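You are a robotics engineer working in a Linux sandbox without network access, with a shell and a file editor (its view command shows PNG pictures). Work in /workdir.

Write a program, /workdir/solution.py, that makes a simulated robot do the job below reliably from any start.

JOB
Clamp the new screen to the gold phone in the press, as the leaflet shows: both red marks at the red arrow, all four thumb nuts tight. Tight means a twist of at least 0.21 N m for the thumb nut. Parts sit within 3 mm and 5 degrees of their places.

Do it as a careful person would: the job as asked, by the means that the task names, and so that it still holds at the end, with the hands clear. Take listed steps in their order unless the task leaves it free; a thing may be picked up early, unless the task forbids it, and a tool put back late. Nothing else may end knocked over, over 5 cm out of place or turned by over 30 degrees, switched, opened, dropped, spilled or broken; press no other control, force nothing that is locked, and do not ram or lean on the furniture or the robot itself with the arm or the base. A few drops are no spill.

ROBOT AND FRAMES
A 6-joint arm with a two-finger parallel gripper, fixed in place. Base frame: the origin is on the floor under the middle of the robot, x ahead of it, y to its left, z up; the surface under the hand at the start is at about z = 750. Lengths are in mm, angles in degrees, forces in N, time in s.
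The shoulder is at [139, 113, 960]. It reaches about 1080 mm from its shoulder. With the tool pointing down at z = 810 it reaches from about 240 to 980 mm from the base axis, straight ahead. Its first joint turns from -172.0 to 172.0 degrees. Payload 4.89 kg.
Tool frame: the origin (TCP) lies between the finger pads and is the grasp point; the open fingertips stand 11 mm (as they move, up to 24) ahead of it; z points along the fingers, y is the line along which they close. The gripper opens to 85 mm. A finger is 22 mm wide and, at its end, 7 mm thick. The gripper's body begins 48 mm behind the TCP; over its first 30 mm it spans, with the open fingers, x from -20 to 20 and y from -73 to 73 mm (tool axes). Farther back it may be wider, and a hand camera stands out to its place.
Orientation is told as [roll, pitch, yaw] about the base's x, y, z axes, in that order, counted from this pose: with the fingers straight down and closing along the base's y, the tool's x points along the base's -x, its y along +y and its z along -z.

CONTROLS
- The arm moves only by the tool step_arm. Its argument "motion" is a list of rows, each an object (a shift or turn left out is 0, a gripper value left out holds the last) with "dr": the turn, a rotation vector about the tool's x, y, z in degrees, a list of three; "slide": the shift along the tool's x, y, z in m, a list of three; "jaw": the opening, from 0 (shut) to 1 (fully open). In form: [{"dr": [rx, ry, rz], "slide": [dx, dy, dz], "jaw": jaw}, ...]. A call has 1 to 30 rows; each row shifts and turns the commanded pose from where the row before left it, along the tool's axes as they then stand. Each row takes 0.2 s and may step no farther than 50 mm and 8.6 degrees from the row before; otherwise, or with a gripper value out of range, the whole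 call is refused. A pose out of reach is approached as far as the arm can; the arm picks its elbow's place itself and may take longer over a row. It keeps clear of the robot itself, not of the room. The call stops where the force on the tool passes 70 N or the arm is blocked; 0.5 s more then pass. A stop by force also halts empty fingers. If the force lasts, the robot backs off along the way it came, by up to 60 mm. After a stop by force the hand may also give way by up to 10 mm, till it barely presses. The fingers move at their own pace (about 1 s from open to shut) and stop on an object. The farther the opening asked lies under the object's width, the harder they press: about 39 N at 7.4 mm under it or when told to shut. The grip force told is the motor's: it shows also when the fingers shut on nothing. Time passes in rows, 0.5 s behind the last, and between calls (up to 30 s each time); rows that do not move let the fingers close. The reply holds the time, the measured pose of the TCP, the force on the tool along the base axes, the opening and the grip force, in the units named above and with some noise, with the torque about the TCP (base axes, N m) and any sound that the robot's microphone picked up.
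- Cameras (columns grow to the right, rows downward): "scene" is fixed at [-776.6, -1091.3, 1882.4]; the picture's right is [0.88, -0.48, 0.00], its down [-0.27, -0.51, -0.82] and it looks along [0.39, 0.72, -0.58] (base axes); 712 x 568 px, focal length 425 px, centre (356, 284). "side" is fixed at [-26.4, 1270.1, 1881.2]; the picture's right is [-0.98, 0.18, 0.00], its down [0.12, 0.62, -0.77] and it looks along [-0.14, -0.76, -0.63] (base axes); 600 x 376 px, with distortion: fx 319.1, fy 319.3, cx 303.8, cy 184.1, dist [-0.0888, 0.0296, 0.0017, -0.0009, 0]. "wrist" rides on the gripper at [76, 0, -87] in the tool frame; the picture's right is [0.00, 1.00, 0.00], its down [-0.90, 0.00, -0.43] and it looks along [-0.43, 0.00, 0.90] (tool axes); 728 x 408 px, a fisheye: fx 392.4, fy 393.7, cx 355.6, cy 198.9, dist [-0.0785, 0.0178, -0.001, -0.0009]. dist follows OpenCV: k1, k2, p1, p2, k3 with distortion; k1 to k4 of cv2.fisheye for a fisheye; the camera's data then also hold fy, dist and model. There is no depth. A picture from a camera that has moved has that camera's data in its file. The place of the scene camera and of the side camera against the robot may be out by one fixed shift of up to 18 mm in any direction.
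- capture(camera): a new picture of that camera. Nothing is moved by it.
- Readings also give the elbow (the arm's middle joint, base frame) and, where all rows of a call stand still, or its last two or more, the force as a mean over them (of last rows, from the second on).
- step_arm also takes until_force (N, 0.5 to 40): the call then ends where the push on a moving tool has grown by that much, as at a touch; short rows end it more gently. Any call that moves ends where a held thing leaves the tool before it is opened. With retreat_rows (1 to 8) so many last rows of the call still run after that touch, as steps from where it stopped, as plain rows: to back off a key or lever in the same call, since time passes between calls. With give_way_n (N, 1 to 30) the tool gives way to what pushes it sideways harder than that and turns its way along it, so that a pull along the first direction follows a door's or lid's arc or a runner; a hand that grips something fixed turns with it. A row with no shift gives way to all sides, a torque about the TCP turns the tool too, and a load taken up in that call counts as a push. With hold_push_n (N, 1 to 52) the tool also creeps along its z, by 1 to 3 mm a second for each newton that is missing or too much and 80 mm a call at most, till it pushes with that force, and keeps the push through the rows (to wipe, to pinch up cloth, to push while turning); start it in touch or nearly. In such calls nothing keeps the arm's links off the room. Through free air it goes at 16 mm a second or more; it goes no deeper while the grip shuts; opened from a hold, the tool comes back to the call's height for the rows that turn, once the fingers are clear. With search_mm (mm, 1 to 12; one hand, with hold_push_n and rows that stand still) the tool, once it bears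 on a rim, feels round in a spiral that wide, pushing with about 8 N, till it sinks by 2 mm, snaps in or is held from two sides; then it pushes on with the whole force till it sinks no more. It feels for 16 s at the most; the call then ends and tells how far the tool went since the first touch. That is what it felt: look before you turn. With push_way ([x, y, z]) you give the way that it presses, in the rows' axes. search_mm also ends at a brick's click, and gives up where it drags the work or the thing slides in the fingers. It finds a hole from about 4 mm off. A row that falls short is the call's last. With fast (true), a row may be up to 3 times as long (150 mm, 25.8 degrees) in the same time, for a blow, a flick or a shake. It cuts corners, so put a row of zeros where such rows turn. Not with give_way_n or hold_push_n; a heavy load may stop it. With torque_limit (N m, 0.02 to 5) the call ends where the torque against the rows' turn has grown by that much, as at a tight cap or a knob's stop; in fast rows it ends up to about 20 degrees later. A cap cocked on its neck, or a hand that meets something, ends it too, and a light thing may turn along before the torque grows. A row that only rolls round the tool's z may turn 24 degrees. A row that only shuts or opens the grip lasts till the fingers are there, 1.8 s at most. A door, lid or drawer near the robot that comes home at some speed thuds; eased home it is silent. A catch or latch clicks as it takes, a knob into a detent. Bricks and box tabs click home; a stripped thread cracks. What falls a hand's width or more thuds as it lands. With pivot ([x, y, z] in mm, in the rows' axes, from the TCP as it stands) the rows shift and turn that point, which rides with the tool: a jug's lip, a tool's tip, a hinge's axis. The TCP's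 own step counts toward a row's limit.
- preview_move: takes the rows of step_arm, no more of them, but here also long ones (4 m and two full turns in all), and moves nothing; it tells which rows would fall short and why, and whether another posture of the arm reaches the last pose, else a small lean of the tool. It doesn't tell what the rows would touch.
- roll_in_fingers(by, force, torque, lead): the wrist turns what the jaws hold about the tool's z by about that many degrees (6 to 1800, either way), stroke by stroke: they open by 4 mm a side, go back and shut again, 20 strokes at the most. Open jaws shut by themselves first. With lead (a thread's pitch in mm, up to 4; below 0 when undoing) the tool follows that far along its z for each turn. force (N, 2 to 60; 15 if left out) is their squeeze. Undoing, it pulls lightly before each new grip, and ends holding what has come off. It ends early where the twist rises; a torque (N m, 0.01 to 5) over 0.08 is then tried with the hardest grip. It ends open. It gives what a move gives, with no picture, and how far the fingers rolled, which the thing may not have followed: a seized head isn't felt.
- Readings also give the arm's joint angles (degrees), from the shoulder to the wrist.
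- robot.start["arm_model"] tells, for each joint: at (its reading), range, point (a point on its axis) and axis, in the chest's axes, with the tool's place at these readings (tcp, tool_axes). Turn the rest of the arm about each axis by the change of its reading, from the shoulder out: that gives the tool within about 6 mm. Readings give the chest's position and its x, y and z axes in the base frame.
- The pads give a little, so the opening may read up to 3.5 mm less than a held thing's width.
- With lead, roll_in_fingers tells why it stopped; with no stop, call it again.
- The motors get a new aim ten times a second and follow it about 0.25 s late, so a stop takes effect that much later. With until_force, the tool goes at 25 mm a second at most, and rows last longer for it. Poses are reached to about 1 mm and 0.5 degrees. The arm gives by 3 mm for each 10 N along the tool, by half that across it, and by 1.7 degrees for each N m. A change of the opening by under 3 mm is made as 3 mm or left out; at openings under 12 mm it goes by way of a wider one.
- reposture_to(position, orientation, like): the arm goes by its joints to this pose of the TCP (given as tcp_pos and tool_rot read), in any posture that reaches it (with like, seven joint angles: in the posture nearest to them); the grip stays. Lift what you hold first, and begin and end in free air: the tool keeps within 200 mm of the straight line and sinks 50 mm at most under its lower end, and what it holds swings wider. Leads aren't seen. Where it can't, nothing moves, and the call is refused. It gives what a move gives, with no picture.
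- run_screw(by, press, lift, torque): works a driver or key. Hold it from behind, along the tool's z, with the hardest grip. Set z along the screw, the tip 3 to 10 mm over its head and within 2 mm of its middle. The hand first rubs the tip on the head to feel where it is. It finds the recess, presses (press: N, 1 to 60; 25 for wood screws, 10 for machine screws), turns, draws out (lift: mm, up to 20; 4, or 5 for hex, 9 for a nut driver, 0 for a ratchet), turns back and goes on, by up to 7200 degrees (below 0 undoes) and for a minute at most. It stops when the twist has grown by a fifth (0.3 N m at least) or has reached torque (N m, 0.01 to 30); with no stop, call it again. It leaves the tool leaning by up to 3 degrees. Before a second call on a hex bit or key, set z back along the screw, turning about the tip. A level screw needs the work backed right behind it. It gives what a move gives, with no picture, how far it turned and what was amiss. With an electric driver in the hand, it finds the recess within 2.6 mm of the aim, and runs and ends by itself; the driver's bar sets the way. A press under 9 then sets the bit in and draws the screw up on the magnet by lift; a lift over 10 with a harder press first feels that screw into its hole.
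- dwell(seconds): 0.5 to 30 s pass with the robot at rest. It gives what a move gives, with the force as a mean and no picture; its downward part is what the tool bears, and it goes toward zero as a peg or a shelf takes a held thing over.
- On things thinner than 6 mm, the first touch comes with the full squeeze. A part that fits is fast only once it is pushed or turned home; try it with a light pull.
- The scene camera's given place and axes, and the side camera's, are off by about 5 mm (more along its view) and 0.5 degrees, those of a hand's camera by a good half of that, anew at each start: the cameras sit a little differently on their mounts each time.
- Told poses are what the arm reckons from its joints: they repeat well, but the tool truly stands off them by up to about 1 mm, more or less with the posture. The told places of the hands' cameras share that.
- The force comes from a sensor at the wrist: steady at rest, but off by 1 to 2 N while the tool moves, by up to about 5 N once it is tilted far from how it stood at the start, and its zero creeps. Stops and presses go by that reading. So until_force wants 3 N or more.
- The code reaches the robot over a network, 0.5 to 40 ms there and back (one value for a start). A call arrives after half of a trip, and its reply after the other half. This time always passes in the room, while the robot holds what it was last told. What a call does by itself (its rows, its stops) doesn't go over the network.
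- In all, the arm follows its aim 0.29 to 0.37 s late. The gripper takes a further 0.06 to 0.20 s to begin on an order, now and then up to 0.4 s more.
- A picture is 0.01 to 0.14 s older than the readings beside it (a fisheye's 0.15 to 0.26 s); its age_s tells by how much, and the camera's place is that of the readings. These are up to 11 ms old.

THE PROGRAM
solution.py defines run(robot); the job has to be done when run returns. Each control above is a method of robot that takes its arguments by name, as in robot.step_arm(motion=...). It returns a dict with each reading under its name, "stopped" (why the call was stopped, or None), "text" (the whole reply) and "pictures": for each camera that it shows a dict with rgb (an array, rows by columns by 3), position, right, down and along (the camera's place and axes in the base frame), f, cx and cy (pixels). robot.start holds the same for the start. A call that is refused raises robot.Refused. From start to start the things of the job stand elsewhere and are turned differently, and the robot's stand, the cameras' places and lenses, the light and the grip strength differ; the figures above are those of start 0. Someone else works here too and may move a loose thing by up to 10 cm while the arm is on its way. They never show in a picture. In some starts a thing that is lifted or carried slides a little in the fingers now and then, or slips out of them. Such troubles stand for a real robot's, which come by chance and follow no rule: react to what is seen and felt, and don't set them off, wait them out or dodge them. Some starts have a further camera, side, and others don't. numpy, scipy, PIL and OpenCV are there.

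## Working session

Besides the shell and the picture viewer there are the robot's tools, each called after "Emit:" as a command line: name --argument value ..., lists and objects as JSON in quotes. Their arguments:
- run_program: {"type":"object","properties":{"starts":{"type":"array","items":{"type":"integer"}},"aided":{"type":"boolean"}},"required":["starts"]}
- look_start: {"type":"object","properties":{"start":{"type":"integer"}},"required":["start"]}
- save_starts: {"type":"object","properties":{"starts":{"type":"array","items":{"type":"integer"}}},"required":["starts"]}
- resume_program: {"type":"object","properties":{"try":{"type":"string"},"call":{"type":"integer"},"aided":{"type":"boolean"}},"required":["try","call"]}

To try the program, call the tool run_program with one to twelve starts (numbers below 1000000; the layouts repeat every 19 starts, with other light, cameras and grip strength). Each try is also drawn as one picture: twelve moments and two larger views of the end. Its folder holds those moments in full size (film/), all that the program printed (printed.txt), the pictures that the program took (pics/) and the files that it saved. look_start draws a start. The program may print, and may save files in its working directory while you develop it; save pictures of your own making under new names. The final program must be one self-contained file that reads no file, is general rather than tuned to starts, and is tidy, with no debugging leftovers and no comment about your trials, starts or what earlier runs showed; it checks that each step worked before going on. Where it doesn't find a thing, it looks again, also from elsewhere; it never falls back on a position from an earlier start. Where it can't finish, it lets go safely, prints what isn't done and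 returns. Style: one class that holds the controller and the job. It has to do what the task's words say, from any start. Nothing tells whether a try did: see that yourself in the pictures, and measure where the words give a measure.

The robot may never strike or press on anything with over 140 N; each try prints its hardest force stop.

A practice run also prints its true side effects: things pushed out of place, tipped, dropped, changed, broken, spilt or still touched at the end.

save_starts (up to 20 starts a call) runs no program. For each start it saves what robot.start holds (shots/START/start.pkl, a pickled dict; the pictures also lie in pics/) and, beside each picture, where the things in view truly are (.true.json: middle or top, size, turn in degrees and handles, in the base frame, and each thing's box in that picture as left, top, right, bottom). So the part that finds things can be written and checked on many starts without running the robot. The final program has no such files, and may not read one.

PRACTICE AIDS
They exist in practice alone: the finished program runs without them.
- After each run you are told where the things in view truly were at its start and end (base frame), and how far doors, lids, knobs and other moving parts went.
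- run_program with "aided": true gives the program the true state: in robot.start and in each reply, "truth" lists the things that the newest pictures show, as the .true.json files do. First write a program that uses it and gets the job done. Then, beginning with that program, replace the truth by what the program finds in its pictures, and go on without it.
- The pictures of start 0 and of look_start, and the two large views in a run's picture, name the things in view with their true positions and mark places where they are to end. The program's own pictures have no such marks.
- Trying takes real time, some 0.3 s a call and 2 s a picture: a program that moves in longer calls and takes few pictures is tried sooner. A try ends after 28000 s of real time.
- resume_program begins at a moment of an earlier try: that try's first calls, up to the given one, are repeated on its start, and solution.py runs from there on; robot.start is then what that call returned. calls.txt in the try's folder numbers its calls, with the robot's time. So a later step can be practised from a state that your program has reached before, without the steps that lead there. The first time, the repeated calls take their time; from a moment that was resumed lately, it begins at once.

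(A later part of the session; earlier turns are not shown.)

```bash
cd /workdir; cat src/a_vision.py
```

```text
"""Clamp the new screen to the gold phone in the screen press.

Lengths are in mm, angles in degrees. A pose is a 4 x 4 matrix. The frame of a part lies in the
middle of its underside, with z up and x toward its red mark.
"""
from itertools import chain, islice, product
from types import SimpleNamespace

import cv2
import numpy as np
from scipy.optimize import least_squares
from scipy.spatial import cKDTree
from scipy.spatial.transform import Rotation

UP = np.array([0.0, 0.0, 1.0])


# ---------------------------------------------------------------------------------------- geometry

def frame(place=(0, 0, 0), turn=(0, 0, 0)):
    """Pose (or stack of poses) from a place and a rotation vector."""
    place, turn = np.broadcast_arrays(np.asarray(place, float), np.asarray(turn, float))
    pose = np.zeros(place.shape[:-1] + (4, 4))
    pose[..., :3, :3] = Rotation.from_rotvec(np.radians(turn)).as_matrix()
    pose[..., :3, 3] = place
    pose[..., 3, 3] = 1
    return pose


def flat(place, yaw=0.0):
    return frame(place, (0, 0, yaw))


def moved(pose, shift):
    return frame(shift) @ pose


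def transform(pose, points):
    return np.asarray(points, float) @ np.swapaxes(pose[..., :3, :3], -1, -2) + pose[..., None, :3, 3]


def turn_of(pose):
    return np.degrees(Rotation.from_matrix(pose[:3, :3]).as_rotvec())


def between(start, end):
    """The pose end as seen from the pose start."""
    return np.linalg.solve(start, end)


def wrap(angle, period=360.0):
    return (angle + period / 2) % period - period / 2


def bearing(vector):
    return np.degrees(np.arctan2(vector[1], vector[0]))


def heading(angle):
    return np.array([np.cos(np.radians(angle)), np.sin(np.radians(angle)), 0.0])


def tilt(pose):
    return np.degrees(np.arccos(min(1.0, abs(pose[2, 2]))))


def length(vector):
    return float(np.linalg.norm(vector))


def apart(pose, other):
    """The level distance between two poses."""
    return length(pose[:2, 3] - other[:2, 3])


# ------------------------------------------------------------------------------------- part models
# An outline has one row for each point on an edge: x, y, the outward normal, the heights of the
# wall's foot and top, and the weights of red, green and blue that are higher inside than outside.

RED, GREEN, BLUE = (1, -0.5, -0.5), (-0.5, 1, -0.5), (-0.8, 0, 0.8)
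ORANGE, YELLOW = (0.8, 0, -0.8), (0.5, 0.5, -1)
DARK, LIGHT = (-1 / 3,) * 3, (1 / 3,) * 3
SOOT = (0, -0.3, -0.7)  # dark, even against blue that lies in shade


def edge(points, normals, heights, tone):
    return np.array([(*p, *n, *heights, *tone) for p, n in zip(points, normals)], float)


def polygon(corners, margins, counts, heights, tone):
    corners = np.array(corners, float)
    points, normals = [], []
    for i, (a, b) in enumerate(zip(corners, np.roll(corners, -1, 0))):
        along, margin = (b - a) / length(b - a), margins[i % len(margins)]
        points += list(np.linspace(a + margin * along, b - margin * along, counts[i % len(counts)]))
        normals += [(along[1], -along[0])] * counts[i % len(counts)]
    return edge(points, normals, heights, tone)


def rectangle(x, size, margins, counts, heights, tone):
    corners = np.array([(-1, -1), (1, -1), (1, 1), (-1, 1)]) * size / 2 + (x, 0)
    return polygon(corners, margins, counts, heights, tone)


def circle(middle, diameter, count, heights, tone, hole=False):
    normals = np.array([heading(a)[:2] for a in np.arange(count) * 360 / count])
    return edge(normals * diameter / 2 + middle, -normals if hole else normals, heights, tone)


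def roller(span, diameter, axis, tone):
    """A cylinder that lies along x, with its axis at this height."""
    rim = np.array([heading(angle)[:2] for angle in np.linspace(45, 135, 7)]) * diameter / 2
    ends = [(x, y, way, 0, z) for x, way in zip(span, (-1, 1)) for y, z in rim]
    sides = [(x, way * 0.483 * diameter, 0, way, 0.13 * diameter)
             for x in np.arange(span[0] + 1.5, span[1] - 1, 1.5) for way in (-1, 1)]
    return np.array([(*row[:4], axis - row[4], axis + row[4], *tone) for row in ends + sides])


def model(name, outlines, vivid=-np.inf, **figures):
    """A part; it is sought by a spot (x, z, size) of its telling tone, which is at least so vivid."""
    return SimpleNamespace(name=name, outline=np.vstack(outlines), vivid=vivid, **figures)


def variant(record, **changes):
    return SimpleNamespace(**{**vars(record), **changes})


STUDS = np.array([(72, 41), (-72, -41), (72, -41), (-72, 41)], float)  # in crosswise order
STUD_HEIGHT, PITCH = 61.0, 1.25

BASE = model('press', [
    rectangle(0, (180, 110), (4,), (14, 9), (0, 10.6), DARK),
    polygon([(70.3, -13.6), (88.1, 0), (70.3, 13.6)], (5,), (5,), (10.7, 10.7), RED)],
    size=(180, 110, 10.6), spot=(76.5, 10.7, 18), tone=RED, period=360, grain=3, rests=(0,))
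PRESS = variant(BASE, outline=np.vstack([
    rectangle(0, (122, 58), (28, 18), (12, 5), (15.4, 15.4), GREEN), BASE.outline]))
STUD_TOPS = [model('stud', [circle((0, 0), 6.3, 16, (0, 0), tone)], size=(8, 8, 0), period=0)
             for tone in (LIGHT, DARK)]  # they mirror the lamp or the hand

# Figures for handling: the width between the fingers, their opening and squeeze, the height of their
# tips on the part; its height in the press (seat) and before it is lowered (hover), how far beyond the
# seat it is aimed, with what push at most, how far over the seat it may be let go (play), and how far
# over it it may then appear to lie (slack).

PHONE = model('phone', [
    rectangle(-6, (70, 44), (3,), (10, 6), (7.1, 7.1), DARK),
    rectangle(0, (115, 50.4), (8,), (14, 6), (7.1, 7.1), BLUE),
    rectangle(53, (7, 24), (2.5, 3), (2, 7), (7.1, 7.1), RED)],
    size=(124, 59, 9), spot=(53, 7.1, 14), tone=RED, period=360, grain=3, rests=(16, 6, 0), fallen=(),
    width=59, opening=72, squeeze=54, tips=1.5, soft=False,
    seat=15.4, hover=32, beyond=5, push=4, play=6, slack=3.3)
SCREEN = model('screen', [
    rectangle(0, (119.3, 54.3), (8,), (16, 8), (0, 2.6), DARK)[:-8],  # glare may blur the unmarked end
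    rectangle(53, (7.5, 24.5), (2.5, 3), (2, 8), (2.6, 2.6), RED),
    circle((-53.1, 0), 7.2, 10, (2.6, 2.6), LIGHT)],
    size=(119.3, 54.3, 2.6), spot=(53, 2.6, 14), tone=RED, period=360, grain=3, rests=(16, 6, 0), fallen=(),
    width=54.3, opening=68, squeeze=51, tips=-0.7, soft=False,
    seat=22.5, hover=36, beyond=3, push=4, play=8, slack=3.3)
PAD = model('foam pad', [
    rectangle(0, (123.5, 58.6), (8,), (18, 12), (0, 8), ORANGE)],
    size=(123.5, 58.6, 8), spot=(0, 8, 70), tone=ORANGE, vivid=0.6, period=180, grain=8, rests=(16, 6, 0), fallen=(),
    width=58.6, opening=72, squeeze=50, tips=1.5, soft=True,
    seat=25.1, hover=38, beyond=3, push=4, play=6, slack=4.3)
PLATE = model('pressure plate', [
    rectangle(0, (172, 106), (4,), (16, 12), (0, 6), BLUE),
    rectangle(0, (52, 18), (5,), (6, 3), (6, 28), np.negative(BLUE)),
    *[circle(stud, 10, 6, (0, 6), BLUE, hole=True) for stud in STUDS]],
    size=(172, 106, 6), spot=(0, 6, 120), tone=BLUE, period=180, grain=12, rests=(0,), fallen=(),
    width=18, opening=40, squeeze=6, tips=9, soft=False,
    seat=33.1, hover=68, beyond=3, push=10, play=6, slack=3.3)
PLATE_RIM = variant(PLATE, outline=PLATE.outline[:-24])  # without the holes, which the rings cover

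# The ways a fallen ring may lie; ring is its own pose in such a shape.
BUFFER_ON_EDGE = model('buffer', [
    roller((-6, 6), 17.7, 8.85, YELLOW)],
    size=(12, 18, 17.7), spot=(0, 9, 19), tone=YELLOW, vivid=0.95, period=180, grain=2,
    ring=frame((-6, 0, 8.85), (0, 90, 0)))
NUT_ON_EDGE = model('thumb nut', [
    roller((-3.5, 7.5), 27.4, 13.7, SOOT),
    roller((-7.5, -3.5), 16, 13.7, ORANGE)[np.r_[:7, 14:16]]],
    size=(15, 28, 27.4), spot=(2, 14, 24), tone=SOOT, period=360, grain=2, ring=frame((-7, 0, 13.7), (0, 90, 0)))
NUT_OVERTURNED = model('thumb nut', [
    circle((0, 0), 27.4, 30, (0, 11), SOOT),
    circle((0, 0), 16, 14, (11, 15), ORANGE)],
    size=(28, 28, 15), spot=(0, 6, 34), tone=SOOT, period=0, grain=2, ring=frame((0, 0, 14), (0, 180, 0)))

BUFFER = model('buffer', [
    circle((0, 0), 17.7, 32, (0.2, 12), YELLOW),
    circle((0, 0), 8.9, 10, (12, 12), LIGHT, hole=True)],
    size=(18, 18, 12), spot=(0, 8, 19), tone=YELLOW, vivid=0.8, period=0, grain=3, rests=(3, 39),
    fallen=(BUFFER_ON_EDGE,),
    width=17.7, opening=32, squeeze=14.5, tips=6, soft=True,
    seat=39.1, hover=68, beyond=-4, push=8, play=7, slack=7)
NUT = model('thumb nut', [
    circle((0, 0), 27.4, 36, (4, 15), SOOT),
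    circle((0, 0), 8.1, 10, (15, 15), LIGHT, hole=True)],
    size=(28, 28, 15), spot=(0, 10, 30), tone=SOOT, period=0, grain=3, rests=(3, 39),
    fallen=(NUT_ON_EDGE, NUT_OVERTURNED),
    width=27.4, opening=42, squeeze=22, tips=6, soft=False,
    seat=58.7, hover=68, beyond=5, push=4, play=1.2, slack=2)


# ------------------------------------------------------------------------------------------ vision

PINHOLE = (1 / 3, 2 / 15, 17 / 315, 62 / 2835)  # the series of the tangent, as a fisheye's distortion


def fingertip(gap):
    """How far the fingertips stand ahead of the TCP at this opening."""
    return np.interp(gap, (0, 18, 28.5, 40.5, 50.4, 59, 70.5, 85.2),
                     (23.8, 24.1, 23.5, 22.5, 20.8, 19.0, 16.0, 10.7))


def project(view, points):
    local = (points - view.pose[:3, 3]) @ view.pose[:3, :3]
    radius = np.hypot(local[..., 0], local[..., 1]) + 1e-9
    angle = np.minimum(np.arctan2(radius, local[..., 2]), 1.5)
    bent = angle * np.polyval(view.lens, angle * angle)
    return local[..., :2] * (bent / radius)[..., None] * view.focal + view.centre


def rays(view, pixels):
    plane = (np.asarray(pixels, float) - view.centre) / view.focal
    angle = bent = np.linalg.norm(plane, axis=-1, keepdims=True) + 1e-9
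    for _ in range(8):
        angle = bent / np.polyval(view.lens, angle * angle)
    return np.concatenate([plane * np.sin(angle) / bent, np.cos(angle)], -1) @ view.pose[:3, :3].T


def sample(image, pixels):
    """Values of an image at a two-dimensional array of pixels; NaN where it shows nothing."""
    return cv2.remap(image, pixels.astype(np.float32), None, cv2.INTER_LINEAR,
                     borderMode=cv2.BORDER_CONSTANT, borderValue=(np.nan,) * 3)


def hide(view, pose, corners):
    """Blank out a convex body in the view."""
    corners = np.asarray(corners, float)
    points = (corners[:, None] + corners[None]).reshape(-1, 3) / 2
    hull = cv2.convexHull(project(view, transform(pose, points)).round().astype(np.int32))
    covered = cv2.fillConvexPoly(np.zeros(view.rgb.shape[:2], np.uint8), hull, 1) > 0
    view.rgb[covered] = view.log[covered] = np.nan


def make_view(picture, mount):
    """A picture with its camera; mount is the error in the camera's told pose."""
    told = frame(picture['position'])
    axes = np.column_stack([picture['right'], picture['down'], picture['along']])
    told[:3, :3] = Rotation.from_matrix(axes).as_matrix()
    rgb = cv2.GaussianBlur(np.asarray(picture['rgb'], np.float32), (0, 0), 0.7)
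    return SimpleNamespace(
        told=told, pose=told @ mount, rgb=rgb, log=np.log(rgb + 10),
        focal=np.array([picture['f'], picture.get('fy', picture['f'])]),
        centre=np.array([picture['cx'], picture['cy']]),
        lens=np.r_[np.asarray(picture['dist'] if picture.get('model') == 'fisheye' else PINHOLE)[3::-1], 1])


def hide_fingers(view, tool, gap):
    half, tip = gap / 2, fingertip(gap)
    for side in (-1, 1):
        finger = [(half - 1, tip + 1), (half + 9, tip + 1), (half - 1, tip - 45), (half + 17, tip - 32)]
        linkage = [(half, tip - 46), (half + 24, tip - 46), (66, -66), (66, -85), (0, -85), (0, -55)]
        hide(view, tool, [(x, side * y, z) for x in (-12, 12) for y, z in finger])
        hide(view, tool, [(x, side * y, z) for x in (-20, 20) for y, z in linkage])


def silhouette(part, poses, view):
    """The outline's points in the part's frame: each wall's top if it faces away, else its foot."""
    outline = part.outline
    eye = np.einsum('...ji,...j->...i', poses[..., :3, :3], view.pose[:3, 3] - poses[..., :3, 3])
    facing = ((eye[..., None, :2] - outline[:, :2]) * outline[:, 2:4]).sum(-1) > 0
    height = np.where(facing, outline[:, 4], outline[:, 5])[..., None]
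    points = np.concatenate([np.broadcast_to(outline[:, :2], facing.shape + (2,)), height], -1)
    return points, np.pad(outline[:, 2:4], ((0, 0), (0, 1)))


def contrast(part, poses, views, probe):
    """For each pose, how well the colours on both sides of the outline fit the part (1 at best)."""
    total = 0
    for view in views:
        points, normals = silhouette(part, poses, view)
        inner, outer = (sample(view.log, project(view, transform(poses, points + step * normals)))
                        for step in (-probe, probe))
        step = np.nan_to_num(((inner - outer) * part.outline[:, 6:]).sum(-1))
        total = total + np.tanh(step / 0.35).mean(-1)
    return total / len(views)


def climb(part, pose, views, grain, free=(0, 1, 5)):
    """Shift and turn a pose by ever finer steps, along its free axes, toward the best contrast."""
    moves = np.zeros((3 ** len(free), 6))
    moves[:, free] = list(product((0, -1, 1), repeat=len(free)))
    moves[:, 3:] *= 100 / max(part.size[0], 25)
    middle = frame((0, 0, part.size[2] / 2))
    while grain > 0.6:
        for _ in range(3):
            poses = pose @ middle @ frame(moves[:, :3] * grain, moves[:, 3:] * grain) @ np.linalg.inv(middle)
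            scores = contrast(part, poses, views, max(grain, 1.5))
            pose = poses[scores.argmax()]
            if scores.argmax() == 0:
                break
        grain /= 2
    return pose, scores.max()


def spots(part, view, level, near=None, radius=650):
    """Places on the bench where a patch of the part's telling colour stands out."""
    _, height, size = part.spot
    pitch = min(size / 9, 6)
    middle = np.r_[(view.pose[:3, 3] if near is None else near)[:2], level + height]
    steps = np.arange(-radius - size, radius + size, pitch)
    grid = middle + np.stack([*np.meshgrid(steps, steps), np.zeros((len(steps),) * 2)], -1)
    tone = sample(view.log @ np.float32(part.tone), project(view, grid))
    seen = np.isfinite(tone).astype(np.float32)
    core, surround = (cv2.GaussianBlur(np.nan_to_num(tone), (0, 0), width / pitch)
                      / (cv2.GaussianBlur(seen, (0, 0), width / pitch) + 1e-6) for width in (size / 3.5, size / 1.5))
    response = (core - surround) * seen * (np.linalg.norm(grid - middle, axis=-1) < radius)
    strongest, brightest = (cv2.dilate(image, np.ones((9, 9), np.uint8)) for image in (response, np.nan_to_num(tone)))
    peaks = (response > 0.15) & (response >= strongest) & (brightest > part.vivid)
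    return grid[peaks][np.argsort(-response[peaks])[:20]]


def detect(part, view, level, near=None, radius=650, lean=(0, 0, 0)):
    """Poses of the part, level or with this lean, that the view suggests, with their scores, the best first."""
    turns = frame(turn=np.arange(0, part.period or 1, 3.0)[:, None] * UP) @ frame(turn=lean)
    found = []
    for spot in spots(part, view, level, near, radius):
        poses = frame(spot) @ turns @ frame((-part.spot[0], 0, -part.spot[1]))
        pose = poses[contrast(part, poses, [view], part.grain).argmax()]
        poses = pose @ frame([(x, y, 0) for x, y in product(np.arange(-4, 5) * part.grain, repeat=2)])
        pose = poses[contrast(part, poses, [view], part.grain).argmax()]
        found.append(climb(part, pose, [view], part.grain, (0, 1, 5) if part.period else (0, 1)))
    return sorted(found, key=lambda item: -item[1])


def find_edges(part, pose, view, reach):
    """Where the outline's edges lie in the view, looking reach pixels to either side."""
    points, normals = silhouette(part, pose, view)
    pixels = project(view, transform(pose, points))
    along = project(view, transform(pose, points + 0.1 * np.cross(UP, normals))) - pixels
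    along /= np.linalg.norm(along, axis=1, keepdims=True) + 1e-12
    across = along[:, ::-1] * (1, -1)
    outward = project(view, transform(pose, points + 0.1 * normals)) - pixels
    across *= np.sign((outward * across).sum(1, keepdims=True))
    steps = np.arange(-reach - 1, reach + 1.1, 0.25)
    line = pixels[:, None] + steps[:, None] * across[:, None]
    colours = np.mean([sample(view.rgb, line + k * along[:, None]) for k in (-1, 0, 1)], 0)
    profile = (colours * part.outline[:, None, 6:]).sum(-1)
    drop = np.nan_to_num(profile[:, :-8] - profile[:, 8:], nan=-1e3)
    top, rows = drop.argmax(1), np.arange(len(drop))
    before, after = drop[rows, top - 1], drop[rows, np.minimum(top + 1, drop.shape[1] - 1)]
    good = (top > 0) & (top < drop.shape[1] - 1) & (drop[rows, top] > 4) & (np.minimum(before, after) > 0)
    weight = np.maximum(drop - 0.7 * drop[rows, top, None], 0) * (abs(np.arange(drop.shape[1]) - top[:, None]) < 7)
    offset = weight @ steps[4:-4] / (weight.sum(1) + 1e-9)
    visible = np.isfinite(profile[:, len(steps) // 2]).sum()
    return points[good], (pixels + offset[:, None] * across)[good], across[good], visible


def refine(part, pose, views, spread, mount=None):
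    """Fit a pose to the edges in the views; spread tells how far each of its six axes may be off.

    With mount, the camera's mounting error is fitted as well. The result holds the pose, the share
    of the outline that is in view and the share of this that lies on edges.
    """
    spread = np.r_[spread, (4, 4, 4, 0.6, 0.6, 0.6), 0.4, np.full(3 * len(views), 0.25)]
    free = spread > 0
    free[6:12], free[13:] = mount is not None, len(views) > 1
    middle = frame((0, 0, part.size[2] / 2))

    def state(x):
        """The pose, the mount, the blur's shift of the edges and each camera with its own error."""
        values = np.zeros(len(spread))
        values[free] = x * spread[free]
        fitted = None if mount is None else mount @ frame(values[6:9], values[9:12])
        cameras = [variant(v, pose=moved(v.pose if mount is None else v.told @ fitted, shift))
                   for v, shift in zip(views, values[13:].reshape(-1, 3))]
        return pose @ middle @ frame(values[:3], values[3:6]) @ np.linalg.inv(middle), fitted, values[12], cameras

    def misses(x):
        now, _, blur, cameras = state(x)
        return np.concatenate([((project(camera, transform(now, points)) - pixels) * across).sum(1) + blur
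                               for camera, (points, pixels, across, _) in zip(cameras, edges)])

    def residuals(x):
        miss = misses(x) / (0.2 * reach)
        return np.r_[np.sign(miss) * np.sqrt(np.log1p(miss * miss)), x]

    x = np.zeros(free.sum())
    for reach in (5, 3, 2):
        now, _, _, cameras = state(x)
        edges = [find_edges(part, now, camera, reach) for camera in cameras]
        x = least_squares(residuals, x, max_nfev=8).x
    now, fitted, _, _ = state(x)
    visible = sum(item[3] for item in edges)
    return SimpleNamespace(pose=now, mount=fitted, seen=visible / len(part.outline) / len(views),
                           support=(abs(misses(x)) < 0.8).sum() / max(visible, 1))
```

```bash
cd /workdir; sed -n 1,500p src/b_job.py
```

```text
def too_dull(part, pose, view):
    """Whether a flat part's telling colour is missing at a pose."""
    spot = transform(pose, [(part.spot[0], 0, part.spot[1])])
    return sample(view.log, project(view, spot[None]))[0, 0] @ part.tone < part.vivid


def track(part, expected, views):
    """The pose of a part within a few mm of where it is expected, or None; height and lean take two views."""
    stereo = len(views) > 1
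    pose, score = climb(part, expected, views, 3, (0, 1, 2, 5) if stereo else (0, 1, 5))
    fit = refine(part, pose, views, (3, 3, 3, 1, 1, 2) if stereo else (3, 3, 0.4, 0.2, 0.2, 2))
    found = fit.support > 0.5 and fit.seen > 0.3 and score > 0.35 * fit.seen
    return fit.pose if found and not too_dull(part, fit.pose, views[-1]) else None


def candidates(part, guess, view, level, radius):
    """Level poses of a resting part within a radius of a guess, the likeliest first."""
    found = [climb(part, guess, [view], 3, (0, 1, 5) if part.period else (0, 1))]
    for rest in part.rests if radius else ():
        found += detect(part, view, level + rest, guess[:3, 3], radius + part.spot[0])
    found.sort(key=lambda item: -item[1] if part.period else apart(item[0], guess) // 12 - item[1])
    return [pose for pose, score in found if score > 0.4][:5]


def leaning_candidates(part, guess, view, level, radius):
    """Yield poses of a flat part that leans on something within a radius of a guess, the likeliest first."""
    leans = [(way * angle, 0, 0) for angle in (25, 45) for way in (-1, 1)] + [(0, 20, 0), (0, -20, 0)]
    found = [climb(part, pose, [view], 6, range(6)) for lean in leans
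             for pose, _ in detect(part, view, level + 28, guess[:3, 3], radius + part.spot[0], lean)[:2]]
    yield from [pose for pose, score in sorted(found, key=lambda item: -item[1]) if score > 0.4][:4]


def measure_flat(part, pose, views):
    """The fit of a flat part near a pose, level unless it clearly leans; None if it isn't there."""
    lying = refine(part, pose, views, (4, 4, 4 if len(views) > 1 else 0.8, 0.4, 0.4, 3))
    for free in ((0, 1, 2, 5), range(6), range(6)):
        pose, score = climb(part, pose, views, 3, free)
    leaning = refine(part, pose, views, (4, 4, 4, 2, 2, 3))
    fit = leaning if leaning.support > lying.support + 0.15 * (tilt(leaning.pose) < 5) else lying
    return fit if fit.support > 0.6 and score > 0.5 and not too_dull(part, fit.pose, views[-1]) else None


def locate_flat(part, guess, view, level, radius):
    """The pose of a flat part within a radius of a guess; None if it isn't there."""
    search = (part, guess, view, level, radius)
    fits = (measure_flat(part, pose, [view]) for pose in chain(candidates(*search), leaning_candidates(*search)))
    return next((fit.pose for fit in fits if fit), None)


def range_flat(part, pose, views, level):
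    """The pose of a flat part from two views, where the first alone has left its height in doubt; or None."""
    sight = (pose - views[0].pose)[:3, 3]
    starts = [pose] + [moved(pose, sight * (level + rest - pose[2, 3]) / sight[2]) for rest in part.rests]
    fits = [fit for fit in (measure_flat(part, climb(part, start, views, 3, (0, 1, 2, 5))[0], views)
                            for start in starts) if fit]
    return max(fits, key=lambda fit: fit.support).pose if fits else None


def collar_up(pose, view):
    """Whether a nut shows its brass collar on top, as it does when it lies upside down."""
    rings = [[radius * heading(angle) + NUT.size[2] * UP for angle in range(0, 360, 15)] for radius in (6.2, 11.5)]
    inner, outer = np.nan_to_num(sample(view.log, project(view, transform(pose, rings))) @ ORANGE).mean(1)
    return inner > outer + 0.2


def locate_ring(part, guess, views, level, radius):
    """The pose of an upright ring within a radius of a guess, from one or two views; None if it isn't there."""
    stereo = len(views) > 1
    for pose in candidates(part, guess, views[-1], level, radius):
        pose, score = max((climb(part, start, views, 3, (0, 1, 2, 3, 4) if stereo else (0, 1, 3, 4))
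                           for start in (flat(pose[:3, 3]), pose)), key=lambda item: item[1])
        fit = refine(part, pose, views, (4, 4, 4 * stereo, 15, 15, 0))
        if fit.support > 0.6 and score > 0.5 and tilt(fit.pose) < 40:
            return None if part is NUT and collar_up(fit.pose, views[-1]) else fit.pose
    return None


def locate_threaded(part, place, views):
    """The pose of a ring on or over the stud at a place, from two views; None if it isn't there."""
    wall = variant(part, outline=part.outline[:-10])  # without the hole, which the stud fills
    poses = frame(place[:3, 3] + list(product((-3, 0, 3), (-3, 0, 3), range(-14, 24, 2))))
    pose, score = climb(wall, poses[contrast(wall, poses, views, 2).argmax()], views, 2, (0, 1, 2))
    fit = refine(wall, pose, views, (2, 2, 2, 0, 0, 0))
    return fit.pose if score > 0.5 and fit.support > 0.5 else None


def locate_fallen(part, guess, views, level):
    """The shape and pose of a ring that lies on its edge or upside down near a guess; None if there is none."""
    found = [(shape, *climb(shape, pose @ flat((0, 0, 0), turn), views, 3, (0, 1, 2, 5)))
             for shape, rest in product(part.fallen, part.rests)
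             for pose, _ in detect(shape, views[-1], level + rest, guess[:3, 3], 60)[:3]
             for turn in range(0, shape.period or 90, 90)]
    for shape, pose, score in sorted(found, key=lambda item: -item[2])[:3]:
        fit = refine(shape, pose, views, (3, 3, 3, 3, 3, 8 * bool(shape.period)))
        if fit.support > 0.6 and score > 0.75:
            return shape, fit.pose
    return None


def calibrate(views, level):
    """The camera's mounting error and the pose of the press, from views of it from many sides."""
    seen = []
    for view in views:
        for pose, score in detect(PRESS, view, level)[:1]:
            fit = refine(PRESS, pose, [view], (8, 8, 8, 1.5, 1.5, 3))
            if score > 0.4 and fit.support > 0.6:
                seen.append((view, fit.pose))
    if len(seen) < 4:
        return None

    def residuals(x):
        mount, press = frame(x[:3], x[3:6]), flat(x[6:9], x[9])
        errors = [between(press, view.told @ mount @ between(view.pose, pose)) for view, pose in seen]
        return np.concatenate([x[:3] / 4, x[3:6] / 0.6,
                               *[np.r_[e[:3, 3] / 0.5, turn_of(e) / (0.5, 0.5, 0.2)] for e in errors]])

    last = seen[-1][1]
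    x = least_squares(residuals, np.r_[np.zeros(6), last[:3, 3], bearing(last[:, 0])], loss='soft_l1').x
    fit = refine(PRESS, flat(x[6:9], x[9]), [view for view, _ in seen], (3, 3, 3, 0, 0, 1), frame(x[:3], x[3:6]))
    return fit if fit.support > 0.6 else None


def depth_points(view, neighbours):
    """Points in space for those pixels of a view that match both of its neighbours at one depth."""
    def mean(image):
        return cv2.blur(image, (7, 7))

    def grey(source, pixels):
        image = np.nan_to_num(sample(source.log, pixels).mean(-1))
        return image, mean(image), np.sqrt(np.maximum(mean(image * image) - mean(image) ** 2, 1e-6))

    def likeness(other, points):
        image, average, spread = grey(other, project(other, points))
        return (mean(own * image) - own_average * average) / (own_spread * spread)

    rows, columns = view.log.shape[:2]
    pixels = np.stack(np.meshgrid(np.arange(0, columns, 2.0), np.arange(0, rows, 2.0)), -1)
    lines, (own, own_average, own_spread) = rays(view, pixels), grey(view, pixels)
    depths = 1 / np.linspace(1 / 1100, 1 / 190, 70)
    scores = np.array([np.min([likeness(other, view.pose[:3, 3] + depth * lines) for other in neighbours], 0)
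                       for depth in depths])
    best = scores.argmax(0)
    rival = np.where(abs(np.arange(len(depths))[:, None, None] - best) > 3, scores, -1).max(0)
    sure = (scores.max(0) > np.maximum(0.8, rival + 0.15)) & (own_spread > 0.03) & (mean(np.float32(own == 0)) == 0)
    return (view.pose[:3, 3] + depths[best][..., None] * lines)[sure]


def tall_things(views, level):
    """Points on whatever stands tall on the bench, from a row of views."""
    clouds = [depth_points(view, (left, right)) for left, view, right in zip(views, views[1:], views[2:])]
    clouds = [points[points[:, 2] > level + 35] for points in clouds]
    cloud = np.vstack(clouds)
    counts = np.array([cKDTree(points).query_ball_point(cloud, 10, return_length=True) for points in clouds])
    return 6 * np.unique((cloud[((counts >= 3).sum(0) >= 2) & (counts.sum(0) >= 20)] / 6).round(), axis=0)


def clutter(part, pose, view, tools):
    """For each tool pose, how many edges the view shows where the fingers come down beside a part."""
    view = variant(view, rgb=view.rgb.copy(), log=view.log.copy())
    hide(view, pose, box(part, 2))
    slope = np.hypot(*np.gradient(view.log, axis=(0, 1))).max(-1)
    span = np.linspace(part.width / 2 + 3, part.opening / 2 + 11, 12)
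    prints = [(x, side * y, 3) for x in np.linspace(-14, 14, 20) for y in span for side in (-1, 1)]
    middles = [transform(tool, [(0, 0, fingertip(part.width) + part.tips)])[0] for tool in tools]
    stands = frame(middles, [yaw_and_lean(tool)[0] * UP for tool in tools])
    edges = sample(slope, project(view, transform(stands, prints)))
    return np.nan_to_num(np.clip(10 * edges - 0.3, 0, 1), nan=0.08).mean(1)


def box(part, margin):
    x, y, z = part.size
    return list(product((-x / 2 - margin, x / 2 + margin), (-y / 2 - margin, y / 2 + margin), (0, z)))


# ----------------------------------------------------------------------------------------- the arm

BENCH = 750.0  # roughly; the true level is measured on the press
CRUISE = 108.0  # height of the TCP over the bench at which hand and load clear the studs
SNUG, ENOUGH, TIGHT = 0.12, 0.26, 0.34  # N m; the last two leave a margin over the 0.21 that is asked for
FREE_STROKES = 11  # half turns that leave a nut just clear of its buffer
NUT_FREE = 38.0  # opening at which the fingers turn freely round a nut
DOWN = frame(turn=(0, 180, 0))
CAMERA = np.array([76.36, 0.0, -85.79])
WRIST_BACK, WRIST_ASIDE, WRIST_LINK, ARM_LENGTH, ROLL_LIMIT = 242.0, 134.0, 100.0, 810.0, 173.0
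HAND = np.array(  # spheres that fill the hand: x, y, z in the tool frame, and the radius
    [(0, side * y, z, radius) for side in (-1, 1)
     for y, z, radius in ((24, 10, 12), (28, -10, 15), (36, -30, 20), (48, -58, 24), (45, -80, 24), (22, -65, 24))]
    + [(0, 0, z, 45) for z in range(-100, -270, -30)] + [(76, 0, -92, 28), (50, 0, -105, 28)], float)

PRESS_BULK = cKDTree(  # points on the loaded press: the rims of its base and plate, the handle, the nuts
    [(x, y, z) for x, y in BASE.outline[:46, :2] for z in (10, 39)] + [(x, 0, 55) for x in range(-24, 25, 6)]
    + [(*stud + 11 * heading(angle)[:2], z) for stud in STUDS for angle in range(0, 360, 45) for z in (50, 65)])


def hand(place, yaw, pitch=0.0):
    """Tool pose with the fingers down; a pitch below 0 points them away from the camera's side."""
    return flat(place, yaw) @ frame(turn=(0, pitch, 0)) @ DOWN


def yaw_and_lean(tool):
    axis = np.cross(-UP, tool[:3, 2])
    lean = axis / (length(axis) + 1e-12) * tilt(tool)
    return bearing(-(frame(turn=-lean) @ tool)[:3, 0]), lean


def backed(tool, height):
    """The tool pose drawn back along the fingers till it is at least at this height."""
    return tool @ frame((0, 0, min(0.0, (height - tool[2, 3]) / tool[2, 2])))


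def centred(grip, part):
    """A part's pose in the tool frame once the fingers have squared it up between them."""
    y = np.array([0, np.sign(grip[1, 1]) if part.period else 1, 0])
    z = grip[:3, 2] * (1, 0, 1)
    pose = frame(grip[:3, 3] * (1, 0, 1))
    pose[:3, :3] = np.column_stack([np.cross(y, z) / length(z), y, z / length(z)])
    return pose


def seated(part, pose, place):
    """Whether a part at this pose is in the middle of its place and down on it."""
    return apart(pose, place) < 2.5 and pose[2, 3] < place[2, 3] + part.slack


def rolls(angle, step=24.0):
    count = int(np.ceil(abs(angle) / step))
    return [{'dr': [0, 0, angle / count]}] * count


class ScreenPress:
    """Drives the arm by the wrist camera and builds up the press as the leaflet shows."""

    def __init__(self, robot):
        self.robot = robot
        self.bias = np.zeros(3)  # of the TCP's readings against those of the camera
        self.note(robot.start)
        self.aim = self.tool  # the commanded pose, from which the robot counts its rows
        self.shoulder = np.add(robot.start['chest position'], robot.start['arm_model']['point'][0])
        self.mount, self.level = np.eye(4), BENCH
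        self.obstacles = cKDTree(np.zeros((1, 3)))
        self.views, self.homes = [], {}  # pictures of the bench; where the flat parts lay
        self.press = None
        self.marker = (PRESS, np.eye(4))  # what the press is followed by, and its pose in the press
        self.phone_place = np.eye(4)
        self.studs = np.c_[STUDS, np.full(4, STUD_HEIGHT)]  # their tops, in the press
        self.served = 0  # so many studs carry a ring of the kind being fitted
        self.part = self.grip = None  # what the fingers hold, and its pose in the tool frame
        self.snags = []  # the grasps that have failed on the part being fetched
        self.todo = ['phone', 'screen', 'foam pad', 'pressure plate', 'buffers', 'thumb nuts', 'tightening']

    # --------------------------------------------------------------------------------- controller

    def note(self, reply):
        self.reply, self.gap = reply, reply['finger_gap']
        turn = Rotation.from_euler('xyz', reply['tool_rot'], degrees=True).as_rotvec(degrees=True)
        self.tool = frame(reply['tcp_pos'] - self.bias, turn) @ DOWN

    def swing(self, tool):
        """The first joint's angle for a tool pose, and how far the arm has to stretch for it."""
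        wrist = tool[:3, 3] - WRIST_BACK * tool[:3, 2] - self.shoulder
        angle = bearing(wrist) - np.degrees(np.arcsin(min(1.0, WRIST_ASIDE / length(wrist[:2]))))
        link = np.cross(tool[:3, 2], heading(angle + 90))
        return angle, length(wrist - WRIST_ASIDE * heading(angle + 90) - WRIST_LINK * link / length(link))

    def roll(self, tool):
        """The last joint's angle for a tool pose."""
        return wrap(self.swing(tool)[0] - yaw_and_lean(tool)[0])

    def upright(self, place, roll=0.0):
        """Tool pose straight down with the last joint at this angle."""
        return hand(place, self.swing(hand(place, 0))[0] - roll)

    def path(self, start, goal, step):
        """Poses along a straight line, turning the way round that the last joint allows."""
        (yaw, lean), (_, goal_lean) = yaw_and_lean(start), yaw_and_lean(goal)
        roll = np.clip(self.roll(goal), -ROLL_LIMIT, ROLL_LIMIT)
        turn = self.swing(goal)[0] - self.swing(start)[0] - roll + self.roll(start)
        shift = goal[:3, 3] - start[:3, 3]
        count = int(max(length(shift) / step, (abs(turn) + length(goal_lean - lean)) / 8)) + 1
        share = np.linspace(0, 1, count + 1)[:, None]
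        return (frame(start[:3, 3] + share * shift, lean + share * (goal_lean - lean))
                @ frame(turn=(yaw + share * turn) * UP) @ DOWN)

    def step(self, rows, **stops):
        """Run rows and keep track of the commanded pose; False if the tool was stopped or fell short."""
        self.note(self.robot.step_arm(motion=rows, **stops))
        for row in rows:
            self.aim = self.aim @ frame(np.multiply(row.get('slide', (0, 0, 0)), 1000), row.get('dr', (0, 0, 0)))
        error = between(self.aim, self.tool)
        arrived = not self.reply['stopped'] and length(error[:3, 3]) < 4 and length(turn_of(error)) < 3
        self.aim = self.aim @ frame(error[:3, 3] / 2, turn_of(error) / 2) if arrived else self.tool
        return arrived

    def move(self, goal, step=40, **stops):
        """Go straight to a tool pose; False if the tool didn't get there."""
        poses = self.path(self.aim, goal, step)
        rows = [{'dr': turn_of(row).tolist(), 'slide': (row[:3, 3] / 1000).tolist()}
                for row in between(poses[:-1], poses[1:])]
        return all(self.step(rows[first:first + 30], **stops) for first in range(0, len(rows), 30))

    def feel(self, goal, step=5):
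        """Go gently toward a tool pose; False if something was touched on the way."""
        return self.move(goal, step, until_force=4)

    def clearance(self, tools, obstacles=None):
        """The least distance between the hand, at any of these poses, and the obstacles."""
        return float(((obstacles or self.obstacles).query(transform(tools, HAND[:, :3]))[0] - HAND[:, 3]).min())

    def avoid(self, points):
        self.obstacles = cKDTree(np.vstack([self.obstacles.data, points]))

    def strain(self, tool):
        """How ill it suits the arm to come down on a tool pose beside the press; infinite if it can't."""
        line = tool @ frame([(0, 0, -back) for back in range(0, 140, 20)])
        roll, room = abs(self.roll(tool)), self.clearance(line)
        if roll > ROLL_LIMIT - 4 or room < -5 or max(self.swing(end)[1] for end in line[::6]) > ARM_LENGTH:
            return np.inf
        room = min(room, self.clearance(between(self.press, line), PRESS_BULK))
        return max(0.0, 25 - room) + 3 * max(0.0, 10 - room) + roll / 30 + 3 * max(0.0, roll - 150)

    def travel(self, goal):
        """Go to a tool pose by the lowest way that is clear of the tall things."""
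        def room(route):
            return min(20.0, self.clearance(self.path(route[0], route[1], 20)))

        heights, pace = self.level + CRUISE + np.arange(0, 200, 45), 25 if self.part else 40
        for pose in max(([backed(self.aim, height), backed(goal, height), goal] for height in heights), key=room):
            step = between(self.aim, pose)
            if (length(step[:3, 3]) > 1.5 or length(turn_of(step)) > 1) and not self.move(pose, pace):
                return False
        return True

    def rise(self, height=CRUISE):
        self.travel(backed(self.aim, self.level + height))

    def jaw(self, opening):
        self.note(self.robot.step_arm(motion=[{'jaw': opening / 85}]))

    def settle(self):
        self.note(self.robot.dwell(seconds=0.5))

    def look(self):
        self.settle()
        view = make_view(self.robot.capture(camera='wrist')['pictures']['wrist'], self.mount)
        self.bias = self.bias + 0.2 * (transform(self.tool, [CAMERA])[0] - view.told[:3, 3])
        hide_fingers(view, self.tool, self.gap)
        return view

    def look_from(self, place, yaw, pitch):
        self.travel(hand(place, yaw, pitch) @ frame(-CAMERA))
        return self.look()

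    def look_twice(self, tool):
        """Two views of what lies under the camera at a tool pose, the second from that pose."""
        views = []
        for shift in (55, 0):
            self.travel(tool @ frame((shift, 0, 0)))
            views.append(self.look())
        return views

    def look_over(self, angle, radius, pitch):
        """A view from high over the bench, at a bearing and distance from the arm's axis."""
        place = self.shoulder + radius * heading(angle)
        return self.look_from((*place[:2], self.level + 375), angle, pitch)

    # ------------------------------------------------------------------------------ finding things

    def bearing_of(self, pose):
        return bearing(pose[:3, 3] - self.shoulder)

    def find_press(self):
        """Search the bench for the press, beginning where the scene camera suggests the work is."""
        scene = make_view(self.robot.start['pictures']['scene'], np.eye(4))
        hints = detect(PLATE, scene, self.level, self.shoulder, 950)
        first = self.bearing_of(hints[0][0] if hints else self.tool)
        for (radius, pitch), offset in product(((400, 0), (560, -12), (380, 15)), (0, 35, -35, 70, -70, 105, -105)):
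            if abs(first + offset) < 130:
                for pose, score in detect(PRESS, self.look_over(first + offset, radius, pitch), self.level)[:1]:
                    if score > 0.5:
                        return pose
        raise RuntimeError('the press was not found')

    def survey(self):
        """Picture the work place, set the camera right on the press and map what stands tall."""
        for _ in range(3):
            self.rise(295)
            self.jaw(0)
            press = self.find_press()
            ahead = self.bearing_of(press)
            near = [self.look_over(ahead + offset, 370, 6) for offset in (-35, 0, 35)]
            far = [self.look_over(ahead + offset, 560, -12) for offset in range(32, -33, -8)]
            self.jaw(85)
            around = []
            for yaw, pitch in ((0, 0), (-85, 0), (-40, 25), (40, -15), (85, 0)):
                sight = hand((0, 0, 0), ahead + yaw, pitch - 25.5)[:3, 2]
                around.append(self.look_from(press[:3, 3] + 15 * UP - 225 * sight, ahead + yaw, pitch))
            fit = calibrate(near + far[::4] + around, self.level)
            if fit:
                self.mount, self.press, self.level = fit.mount, fit.pose, fit.pose[2, 3]
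                self.views = [variant(view, pose=view.told @ self.mount) for view in near + far]
                self.avoid(tall_things(self.views[3:], self.level))
                return
        raise RuntimeError('the press could not be measured')

    def in_press(self, pose):
        return (abs(between(self.press, pose)[:2, 3]) < np.array(BASE.size[:2]) / 2).all()

    def may_lie(self, pose):
        """Whether a ring seen at this pose can be a loose one, on the bench or on the plate."""
        height = pose[2, 3] - self.level
        if not self.in_press(pose):
            return -4 < height < 22 and apart(pose, self.press) < 700
        place = between(self.press, pose)[:2, 3]
        on_handle = (abs(place) < (34, 13)).all()
        return 33 < height < 47 and not on_handle and min(length(place - stud) for stud in STUDS) > 9

    def behind_tall_things(self, pose, view):
        """Whether the line of sight to a pose runs into something tall, such as the leaflet with its pictures."""
        line = np.linspace(pose[:3, 3], view.pose[:3, 3], 60)
        counts = self.obstacles.query_ball_point(line[line[:, 2] > self.level + 75], 20, return_length=True)
        return (counts > 5).any() and not self.in_press(pose)

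    def sightings(self, part):
        """Where the views at hand suggest that the part lies, each place with its view, the likeliest first."""
        for view, stud in product(self.views, STUDS[:self.served]):
            hide(view, self.press @ frame((*stud, BUFFER.seat)), box(variant(NUT, size=(18, 18, 30)), 0))
        found = [(pose, score, view, shape is part)
                 for view, shape, rest in product(self.views, (part, *part.fallen), part.rests)
                 for pose, score in detect(shape, view, self.level + rest)
                 if score > 0.5 and (part.period or self.may_lie(pose)) and not self.behind_tall_things(pose, view)]
        ranked, kept = [], []
        for pose, score, view, upright in found:
            twice = any(source is not view and apart(pose, twin) < 7 for twin, _, source, _ in found)
            if part.period or (score > 0.65 if twice else score > 0.7 and upright):
                ranked.append((pose, view, score + 0.2 * twice + 0.4 * upright + self.in_press(pose)))
        for pose, view, _ in sorted(ranked, key=lambda item: -item[2]):
            if all(apart(pose, other) > part.size[1] for other, _ in kept):
                kept.append((pose, view))
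        return kept

    def search(self, part):
        """Yield places to try for a part, taking new pictures from ever more places as they run out."""
        yield from self.sightings(part)
        ahead = self.bearing_of(self.press)
        for stations in 2 * [list(product(((370, 6), (560, -12)), (-36, -12, 12, 36))),
                             list(product(((330, 20), (450, 0), (580, -12)), (60, 40, 20, 0, -20, -40, -60)))]:
            self.rise(295)
            self.jaw(0)
            self.views = [self.look_over(ahead + offset, *station) for station, offset in stations]
            yield from self.sightings(part)

    def forget(self, part, pose):
        for view in self.views:
            hide(view, pose, box(part, 0))

    def follow_press(self, view, slack=2.5):
        """Take over the press's pose from a view if it is off by more than slack; False if it isn't seen."""
        marker, place = self.marker
        expected = self.press @ place
        pose = track(marker, expected, [view])
        if pose is None:
            pose = locate_flat(variant(marker, rests=(place[2, 3],)), expected, view, self.level, 150)
        if pose is not None:
            turn = wrap(bearing(pose[:, 0]) - bearing(expected[:, 0]), marker.period)
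            if max(apart(pose, expected), 1.5 * abs(turn)) > slack:
                press = flat(pose[:3, 3], bearing(expected[:, 0]) + turn) @ np.linalg.inv(place)
                self.press = flat((*press[:2, 3], self.level), bearing(press[:, 0]))
        return pose is not None

    def find_press_again(self):
        """Look at the press from higher up, from one side after the other."""
        for turn, height in ((0, 250), (-60, 250), (60, 250), (0, 350)):
            yaw = self.bearing_of(self.press) + turn
            view = self.look_from(self.press[:3, 3] + height * UP - 40 * heading(yaw), yaw, 0)
            if self.part:
                self.check_grip(view)
            if self.follow_press(view):
                return
        raise RuntimeError('the press is no longer seen')

    def place_of(self, part):
        """Where a flat part belongs."""
        return self.press @ (self.phone_place if part is SCREEN else np.eye(4)) @ frame((0, 0, part.seat))

    def stud_top(self, stud):
        return transform(self.press, self.studs)[stud]

    def place_on(self, part, stud):
        """Where a buffer or a nut is let go on a stud."""
        return flat((*self.stud_top(stud)[:2], self.level + part.seat), yaw_and_lean(self.aim)[0])

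    def over_stud(self, stud, turn=0):
        """Tool pose that has the camera nearly over a stud and the rest of the plate in view."""
        top = self.stud_top(stud)
        roll = self.roll(hand(top, bearing(self.press[:3, 3] - top) + turn))
        return self.upright((*top[:2], self.level + CRUISE + 6), np.clip(roll, -150, 150)) @ frame((-55, 0, 0))

    # --------------------------------------------------------------------------- handling one part
```

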